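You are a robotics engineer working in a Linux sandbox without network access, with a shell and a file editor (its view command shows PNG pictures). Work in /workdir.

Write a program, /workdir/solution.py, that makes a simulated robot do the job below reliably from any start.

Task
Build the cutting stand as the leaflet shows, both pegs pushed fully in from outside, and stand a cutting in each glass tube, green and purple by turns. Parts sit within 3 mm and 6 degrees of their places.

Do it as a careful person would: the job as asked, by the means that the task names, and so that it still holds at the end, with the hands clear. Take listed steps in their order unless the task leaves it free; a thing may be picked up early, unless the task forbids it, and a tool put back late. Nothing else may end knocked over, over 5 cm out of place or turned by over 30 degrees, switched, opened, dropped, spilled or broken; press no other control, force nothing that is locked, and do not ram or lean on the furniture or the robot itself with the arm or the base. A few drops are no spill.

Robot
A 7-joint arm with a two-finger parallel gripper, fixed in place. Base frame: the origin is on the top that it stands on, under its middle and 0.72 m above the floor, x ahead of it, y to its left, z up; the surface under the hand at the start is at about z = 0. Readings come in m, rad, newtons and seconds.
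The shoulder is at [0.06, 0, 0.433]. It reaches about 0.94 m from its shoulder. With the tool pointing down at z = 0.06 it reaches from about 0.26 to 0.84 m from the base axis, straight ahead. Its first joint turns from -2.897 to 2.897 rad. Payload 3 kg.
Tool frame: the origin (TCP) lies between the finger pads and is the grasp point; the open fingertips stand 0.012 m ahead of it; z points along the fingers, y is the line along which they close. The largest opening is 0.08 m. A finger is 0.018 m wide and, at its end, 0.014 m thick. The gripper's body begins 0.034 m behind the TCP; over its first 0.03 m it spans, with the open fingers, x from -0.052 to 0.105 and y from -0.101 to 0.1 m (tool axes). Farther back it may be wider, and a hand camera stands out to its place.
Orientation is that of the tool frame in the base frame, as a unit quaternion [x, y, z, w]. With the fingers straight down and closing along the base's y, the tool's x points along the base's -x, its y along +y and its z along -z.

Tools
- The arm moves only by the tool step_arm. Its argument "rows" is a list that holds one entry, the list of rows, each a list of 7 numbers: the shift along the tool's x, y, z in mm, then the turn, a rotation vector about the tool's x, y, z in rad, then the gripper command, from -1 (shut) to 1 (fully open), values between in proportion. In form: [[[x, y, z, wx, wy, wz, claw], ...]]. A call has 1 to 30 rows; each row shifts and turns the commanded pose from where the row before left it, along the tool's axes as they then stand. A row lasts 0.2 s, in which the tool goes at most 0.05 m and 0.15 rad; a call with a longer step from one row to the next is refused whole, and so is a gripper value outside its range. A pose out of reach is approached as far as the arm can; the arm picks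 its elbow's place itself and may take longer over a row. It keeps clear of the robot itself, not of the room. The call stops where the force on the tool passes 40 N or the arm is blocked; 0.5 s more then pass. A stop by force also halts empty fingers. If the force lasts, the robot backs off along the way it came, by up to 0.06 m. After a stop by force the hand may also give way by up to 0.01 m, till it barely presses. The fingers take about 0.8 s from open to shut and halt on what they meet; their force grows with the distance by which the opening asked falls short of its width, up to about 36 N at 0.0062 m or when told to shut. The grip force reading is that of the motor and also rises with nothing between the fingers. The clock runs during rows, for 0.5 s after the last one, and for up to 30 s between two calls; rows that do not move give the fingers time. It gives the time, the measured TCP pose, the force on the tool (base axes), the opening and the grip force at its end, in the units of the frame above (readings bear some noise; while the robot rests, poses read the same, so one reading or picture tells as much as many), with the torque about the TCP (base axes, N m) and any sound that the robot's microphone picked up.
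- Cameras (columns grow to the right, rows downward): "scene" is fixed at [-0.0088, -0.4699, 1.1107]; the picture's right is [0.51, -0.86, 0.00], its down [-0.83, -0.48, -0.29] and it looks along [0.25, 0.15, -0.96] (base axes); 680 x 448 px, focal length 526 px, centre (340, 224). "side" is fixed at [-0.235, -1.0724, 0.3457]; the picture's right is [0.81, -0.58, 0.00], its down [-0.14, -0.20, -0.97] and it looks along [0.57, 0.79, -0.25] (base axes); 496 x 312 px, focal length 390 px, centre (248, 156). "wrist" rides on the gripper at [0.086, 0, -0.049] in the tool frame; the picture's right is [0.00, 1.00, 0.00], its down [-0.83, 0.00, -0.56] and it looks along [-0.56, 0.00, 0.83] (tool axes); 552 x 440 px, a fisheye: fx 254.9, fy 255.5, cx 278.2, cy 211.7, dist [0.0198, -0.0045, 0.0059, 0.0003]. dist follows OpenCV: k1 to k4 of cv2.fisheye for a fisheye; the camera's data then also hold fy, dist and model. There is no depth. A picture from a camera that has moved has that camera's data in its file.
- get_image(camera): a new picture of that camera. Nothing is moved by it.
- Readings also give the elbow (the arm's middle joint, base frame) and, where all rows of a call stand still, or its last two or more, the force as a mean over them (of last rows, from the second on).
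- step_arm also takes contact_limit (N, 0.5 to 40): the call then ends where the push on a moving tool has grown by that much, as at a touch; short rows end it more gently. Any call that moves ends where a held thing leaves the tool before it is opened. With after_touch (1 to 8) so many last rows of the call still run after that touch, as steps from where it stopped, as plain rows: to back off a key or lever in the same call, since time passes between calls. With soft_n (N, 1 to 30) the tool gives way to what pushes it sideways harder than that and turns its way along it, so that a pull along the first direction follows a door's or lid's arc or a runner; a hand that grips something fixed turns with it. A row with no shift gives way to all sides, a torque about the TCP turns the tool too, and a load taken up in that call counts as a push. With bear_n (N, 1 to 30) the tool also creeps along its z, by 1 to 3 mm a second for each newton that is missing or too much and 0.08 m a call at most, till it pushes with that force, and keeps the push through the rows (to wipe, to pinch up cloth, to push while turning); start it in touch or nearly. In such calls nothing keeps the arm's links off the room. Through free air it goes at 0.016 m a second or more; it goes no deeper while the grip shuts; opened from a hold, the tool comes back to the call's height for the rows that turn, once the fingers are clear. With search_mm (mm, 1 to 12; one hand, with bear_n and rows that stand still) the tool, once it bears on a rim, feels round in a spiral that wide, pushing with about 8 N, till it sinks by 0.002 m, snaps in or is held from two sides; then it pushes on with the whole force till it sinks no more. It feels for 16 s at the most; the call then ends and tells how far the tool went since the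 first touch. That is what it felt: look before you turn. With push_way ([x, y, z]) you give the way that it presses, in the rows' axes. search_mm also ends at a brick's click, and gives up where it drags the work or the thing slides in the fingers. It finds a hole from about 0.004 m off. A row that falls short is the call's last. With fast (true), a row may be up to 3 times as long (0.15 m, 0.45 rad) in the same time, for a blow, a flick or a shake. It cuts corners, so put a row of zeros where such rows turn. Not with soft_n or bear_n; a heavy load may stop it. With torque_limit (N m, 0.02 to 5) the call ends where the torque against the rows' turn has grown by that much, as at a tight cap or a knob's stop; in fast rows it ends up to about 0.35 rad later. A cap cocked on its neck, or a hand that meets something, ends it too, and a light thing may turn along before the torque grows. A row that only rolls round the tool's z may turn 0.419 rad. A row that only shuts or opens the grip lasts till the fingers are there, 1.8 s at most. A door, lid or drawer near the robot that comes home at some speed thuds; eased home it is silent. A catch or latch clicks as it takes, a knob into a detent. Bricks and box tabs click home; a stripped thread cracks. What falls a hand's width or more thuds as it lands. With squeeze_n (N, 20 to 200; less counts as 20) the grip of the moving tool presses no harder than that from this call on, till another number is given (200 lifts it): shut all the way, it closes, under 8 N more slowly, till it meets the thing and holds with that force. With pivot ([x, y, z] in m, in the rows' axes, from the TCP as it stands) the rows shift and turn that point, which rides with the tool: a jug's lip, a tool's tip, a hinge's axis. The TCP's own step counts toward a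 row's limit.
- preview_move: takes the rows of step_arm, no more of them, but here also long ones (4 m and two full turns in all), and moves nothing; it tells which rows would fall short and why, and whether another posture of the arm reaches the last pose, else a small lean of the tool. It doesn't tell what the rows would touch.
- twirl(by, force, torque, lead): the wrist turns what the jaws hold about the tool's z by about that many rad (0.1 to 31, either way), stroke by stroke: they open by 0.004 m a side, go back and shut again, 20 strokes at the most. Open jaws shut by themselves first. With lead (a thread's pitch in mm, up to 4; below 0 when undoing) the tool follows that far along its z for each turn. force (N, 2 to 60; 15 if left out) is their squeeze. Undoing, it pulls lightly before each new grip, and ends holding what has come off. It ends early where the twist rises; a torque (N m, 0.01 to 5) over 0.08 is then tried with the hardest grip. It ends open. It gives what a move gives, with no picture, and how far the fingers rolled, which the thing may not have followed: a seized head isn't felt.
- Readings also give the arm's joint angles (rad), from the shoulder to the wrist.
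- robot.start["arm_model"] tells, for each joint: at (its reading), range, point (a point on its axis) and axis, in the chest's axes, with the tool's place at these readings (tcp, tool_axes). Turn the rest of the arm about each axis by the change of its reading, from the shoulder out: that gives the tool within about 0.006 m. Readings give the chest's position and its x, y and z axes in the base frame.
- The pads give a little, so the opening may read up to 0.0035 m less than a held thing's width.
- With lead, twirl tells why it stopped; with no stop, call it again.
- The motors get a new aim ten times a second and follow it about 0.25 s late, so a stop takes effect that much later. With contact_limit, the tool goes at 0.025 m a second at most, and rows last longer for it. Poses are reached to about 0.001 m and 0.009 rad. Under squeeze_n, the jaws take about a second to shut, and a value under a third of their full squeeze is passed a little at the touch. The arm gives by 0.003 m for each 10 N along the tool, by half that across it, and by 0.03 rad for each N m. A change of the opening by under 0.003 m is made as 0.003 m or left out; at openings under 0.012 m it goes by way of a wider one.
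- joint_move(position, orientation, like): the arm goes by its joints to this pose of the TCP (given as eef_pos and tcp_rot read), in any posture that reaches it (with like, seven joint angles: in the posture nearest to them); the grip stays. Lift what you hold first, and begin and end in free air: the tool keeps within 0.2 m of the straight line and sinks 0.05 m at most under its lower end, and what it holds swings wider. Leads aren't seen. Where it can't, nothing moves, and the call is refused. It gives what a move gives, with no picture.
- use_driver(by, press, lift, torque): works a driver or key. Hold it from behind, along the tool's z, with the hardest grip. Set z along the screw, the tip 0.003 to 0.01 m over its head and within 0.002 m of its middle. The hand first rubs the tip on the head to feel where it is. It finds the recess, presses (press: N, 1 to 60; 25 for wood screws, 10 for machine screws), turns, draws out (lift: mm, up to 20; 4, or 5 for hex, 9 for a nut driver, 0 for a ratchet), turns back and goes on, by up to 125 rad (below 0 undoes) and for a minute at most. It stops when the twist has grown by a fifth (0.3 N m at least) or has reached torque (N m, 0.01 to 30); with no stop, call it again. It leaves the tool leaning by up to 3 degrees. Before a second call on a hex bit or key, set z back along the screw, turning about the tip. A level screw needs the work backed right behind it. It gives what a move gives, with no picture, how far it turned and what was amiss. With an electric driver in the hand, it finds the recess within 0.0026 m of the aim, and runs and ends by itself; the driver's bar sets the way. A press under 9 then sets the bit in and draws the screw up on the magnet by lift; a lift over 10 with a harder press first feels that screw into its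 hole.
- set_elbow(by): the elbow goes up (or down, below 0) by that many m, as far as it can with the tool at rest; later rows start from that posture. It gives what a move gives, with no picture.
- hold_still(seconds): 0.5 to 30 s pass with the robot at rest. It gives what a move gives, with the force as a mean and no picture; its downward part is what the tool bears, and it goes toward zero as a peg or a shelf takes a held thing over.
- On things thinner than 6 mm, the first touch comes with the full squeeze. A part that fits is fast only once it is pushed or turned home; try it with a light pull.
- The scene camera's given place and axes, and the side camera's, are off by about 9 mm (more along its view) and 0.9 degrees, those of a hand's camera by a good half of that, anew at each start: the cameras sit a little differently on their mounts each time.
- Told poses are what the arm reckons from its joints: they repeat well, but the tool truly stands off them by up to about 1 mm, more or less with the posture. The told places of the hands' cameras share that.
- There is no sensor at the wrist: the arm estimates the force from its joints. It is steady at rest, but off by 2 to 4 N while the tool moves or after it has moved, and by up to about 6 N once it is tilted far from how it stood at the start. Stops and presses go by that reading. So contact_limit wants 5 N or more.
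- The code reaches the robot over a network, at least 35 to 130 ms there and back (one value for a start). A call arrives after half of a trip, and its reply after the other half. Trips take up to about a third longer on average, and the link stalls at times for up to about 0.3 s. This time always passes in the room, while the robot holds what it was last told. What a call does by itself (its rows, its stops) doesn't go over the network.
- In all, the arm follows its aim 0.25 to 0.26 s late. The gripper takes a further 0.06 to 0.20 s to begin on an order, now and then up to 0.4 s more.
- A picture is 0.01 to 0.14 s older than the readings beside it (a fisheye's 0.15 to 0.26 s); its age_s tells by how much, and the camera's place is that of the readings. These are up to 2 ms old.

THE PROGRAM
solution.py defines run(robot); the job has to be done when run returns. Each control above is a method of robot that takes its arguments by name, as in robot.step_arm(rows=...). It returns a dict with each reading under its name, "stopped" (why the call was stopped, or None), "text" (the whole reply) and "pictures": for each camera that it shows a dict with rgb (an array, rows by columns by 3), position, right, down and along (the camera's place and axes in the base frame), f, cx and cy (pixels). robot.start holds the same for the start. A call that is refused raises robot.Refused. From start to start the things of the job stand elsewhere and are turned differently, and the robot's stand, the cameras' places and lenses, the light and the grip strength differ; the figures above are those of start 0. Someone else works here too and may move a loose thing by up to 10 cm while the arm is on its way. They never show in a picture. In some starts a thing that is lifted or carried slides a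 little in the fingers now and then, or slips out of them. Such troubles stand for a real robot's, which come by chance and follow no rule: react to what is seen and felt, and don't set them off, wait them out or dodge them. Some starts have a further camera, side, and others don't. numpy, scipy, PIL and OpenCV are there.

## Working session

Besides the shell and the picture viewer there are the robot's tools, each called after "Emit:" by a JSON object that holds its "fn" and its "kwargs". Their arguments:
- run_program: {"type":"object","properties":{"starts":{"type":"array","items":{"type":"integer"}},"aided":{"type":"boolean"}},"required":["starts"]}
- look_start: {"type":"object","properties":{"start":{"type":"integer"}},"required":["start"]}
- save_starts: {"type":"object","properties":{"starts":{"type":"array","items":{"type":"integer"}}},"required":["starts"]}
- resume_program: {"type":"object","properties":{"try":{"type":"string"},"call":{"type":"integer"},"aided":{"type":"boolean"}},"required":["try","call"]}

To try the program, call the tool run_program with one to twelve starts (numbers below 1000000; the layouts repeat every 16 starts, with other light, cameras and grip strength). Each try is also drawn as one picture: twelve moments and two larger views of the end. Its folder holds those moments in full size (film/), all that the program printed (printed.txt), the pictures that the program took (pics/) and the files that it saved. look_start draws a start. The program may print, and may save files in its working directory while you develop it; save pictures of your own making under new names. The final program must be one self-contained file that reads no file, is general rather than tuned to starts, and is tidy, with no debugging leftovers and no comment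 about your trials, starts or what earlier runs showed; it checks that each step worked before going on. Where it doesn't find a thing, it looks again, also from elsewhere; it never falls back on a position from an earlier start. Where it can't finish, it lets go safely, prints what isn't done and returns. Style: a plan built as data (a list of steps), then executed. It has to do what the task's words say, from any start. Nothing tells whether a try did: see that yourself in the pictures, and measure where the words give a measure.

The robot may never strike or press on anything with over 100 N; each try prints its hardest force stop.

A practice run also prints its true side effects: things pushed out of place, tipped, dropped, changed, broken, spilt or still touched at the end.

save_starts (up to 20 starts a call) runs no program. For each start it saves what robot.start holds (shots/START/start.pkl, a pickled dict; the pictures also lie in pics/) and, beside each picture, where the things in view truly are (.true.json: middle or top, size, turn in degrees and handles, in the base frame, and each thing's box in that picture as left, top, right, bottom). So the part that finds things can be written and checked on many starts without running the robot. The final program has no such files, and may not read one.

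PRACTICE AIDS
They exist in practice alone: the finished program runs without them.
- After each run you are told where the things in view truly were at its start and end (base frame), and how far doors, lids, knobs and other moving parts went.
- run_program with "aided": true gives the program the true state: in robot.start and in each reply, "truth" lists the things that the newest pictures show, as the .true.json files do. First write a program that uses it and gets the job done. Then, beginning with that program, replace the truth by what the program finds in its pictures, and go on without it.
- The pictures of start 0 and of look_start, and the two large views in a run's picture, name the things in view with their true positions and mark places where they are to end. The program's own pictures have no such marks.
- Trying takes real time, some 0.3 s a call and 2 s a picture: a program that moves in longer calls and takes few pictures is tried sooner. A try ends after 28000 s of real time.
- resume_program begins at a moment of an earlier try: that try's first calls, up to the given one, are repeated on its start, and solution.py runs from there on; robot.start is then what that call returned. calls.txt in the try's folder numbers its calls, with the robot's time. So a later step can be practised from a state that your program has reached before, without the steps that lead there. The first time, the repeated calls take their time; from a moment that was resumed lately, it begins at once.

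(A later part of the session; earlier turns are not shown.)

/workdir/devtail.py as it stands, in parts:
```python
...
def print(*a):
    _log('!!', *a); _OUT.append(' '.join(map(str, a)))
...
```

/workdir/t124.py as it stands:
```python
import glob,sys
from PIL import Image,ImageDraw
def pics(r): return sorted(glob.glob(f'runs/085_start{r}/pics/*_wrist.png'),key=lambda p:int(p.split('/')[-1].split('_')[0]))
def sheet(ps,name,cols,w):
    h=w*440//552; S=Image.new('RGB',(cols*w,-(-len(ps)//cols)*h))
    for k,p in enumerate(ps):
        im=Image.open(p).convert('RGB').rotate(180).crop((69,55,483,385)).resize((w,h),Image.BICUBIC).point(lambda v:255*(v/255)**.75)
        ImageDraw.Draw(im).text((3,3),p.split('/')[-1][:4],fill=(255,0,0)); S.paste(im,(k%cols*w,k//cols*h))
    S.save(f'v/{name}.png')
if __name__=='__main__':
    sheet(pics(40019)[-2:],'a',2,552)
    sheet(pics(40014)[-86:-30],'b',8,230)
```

View /workdir/v/a.png

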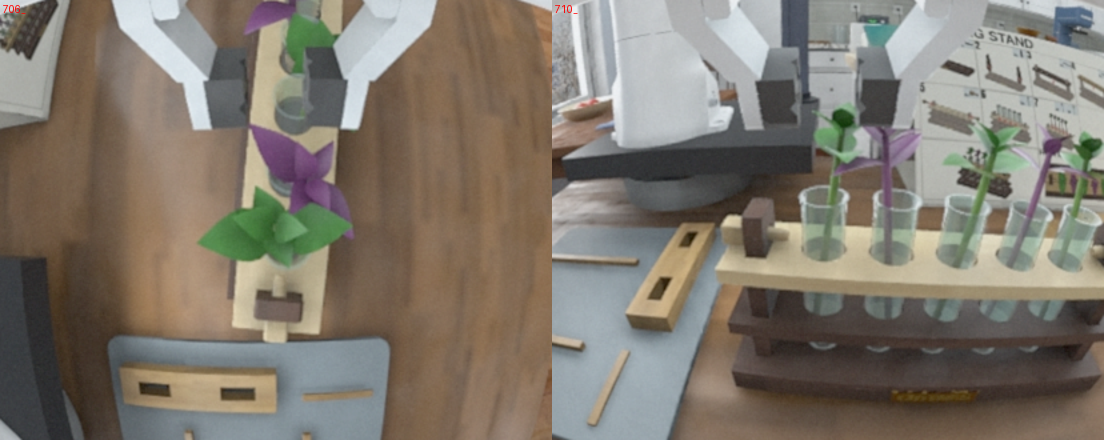

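View /workdir/v/b.png

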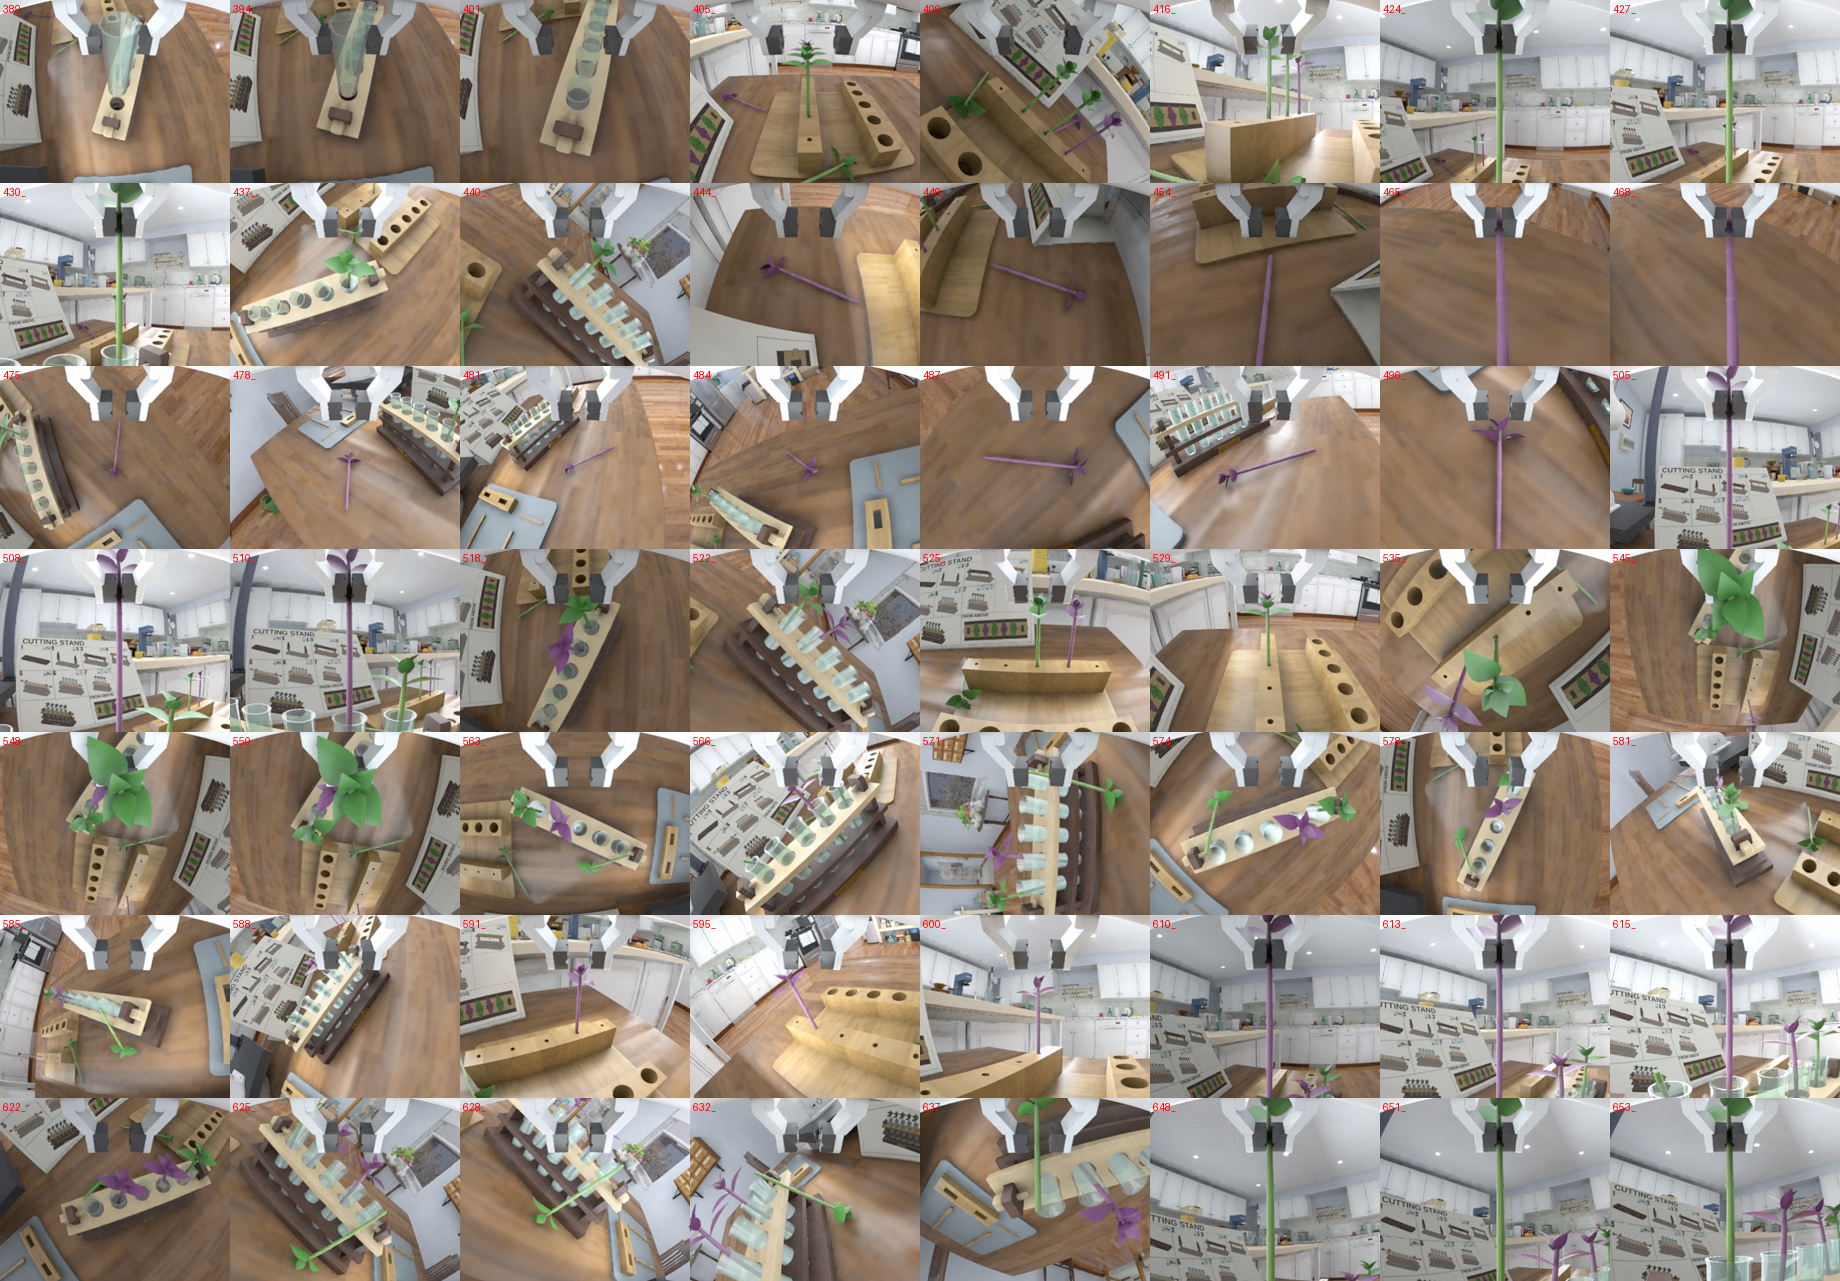

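```bash
cd /workdir && python - <<'E'
from t124 import *
p=pics(40023); print(len(p))
sheet(p[70:110],'b',8,230)
E
```

```text
171
```

View /workdir/v/b.png

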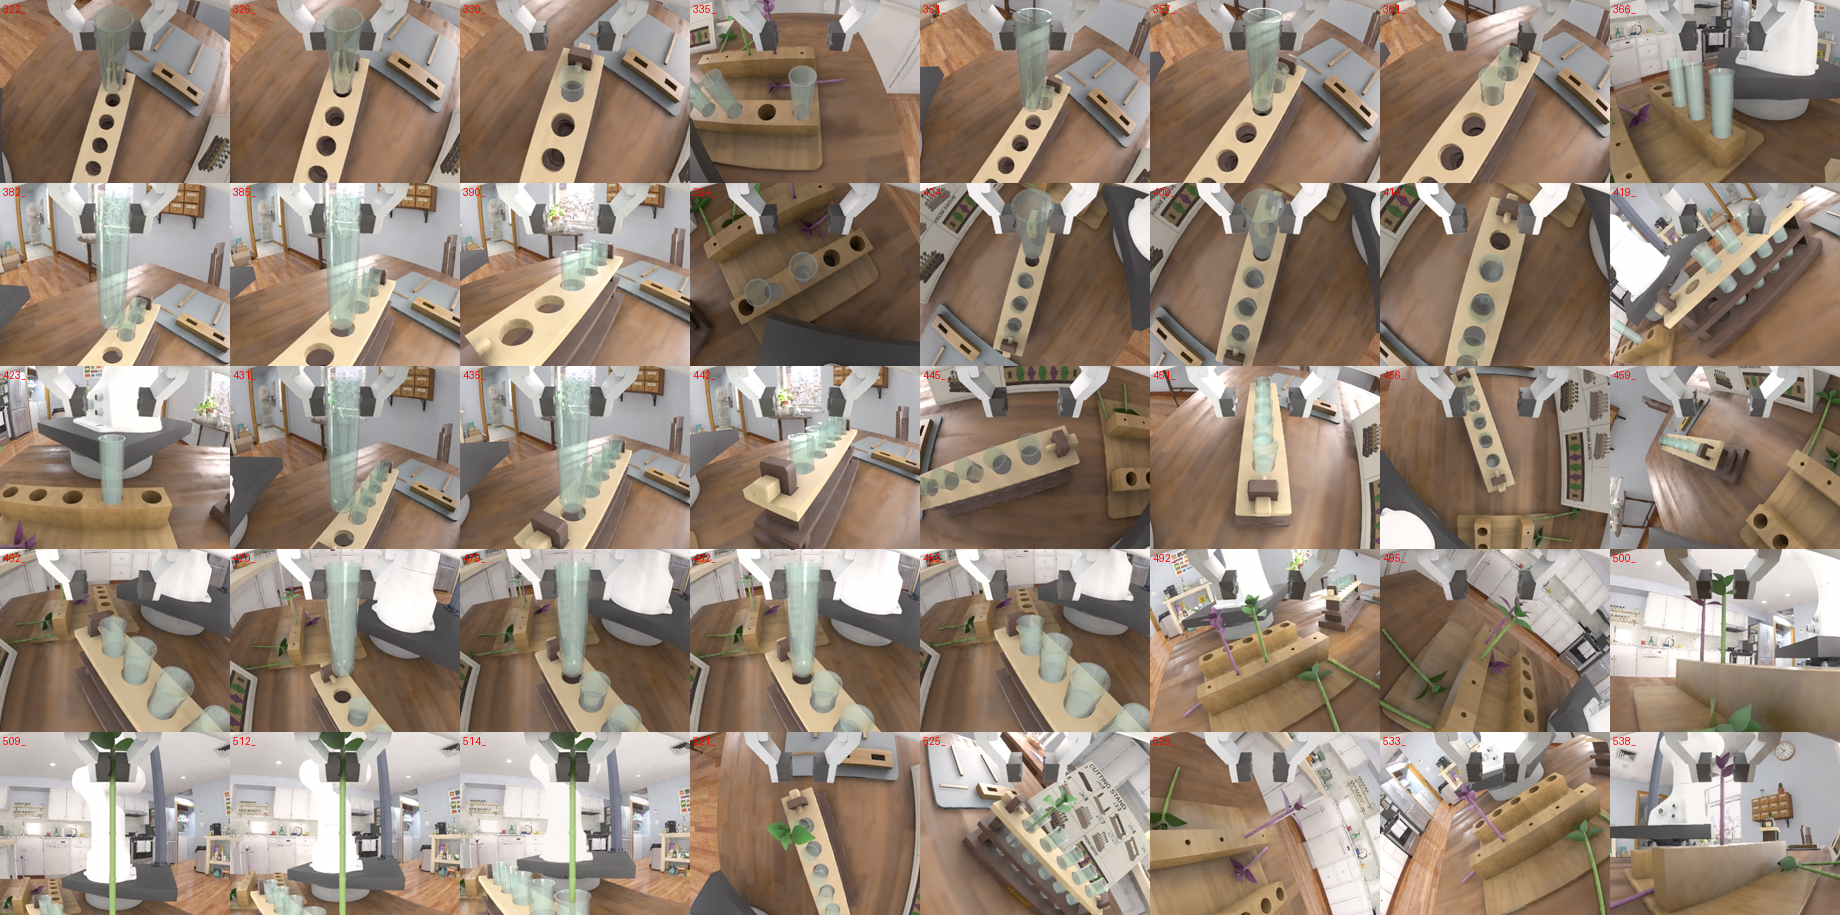

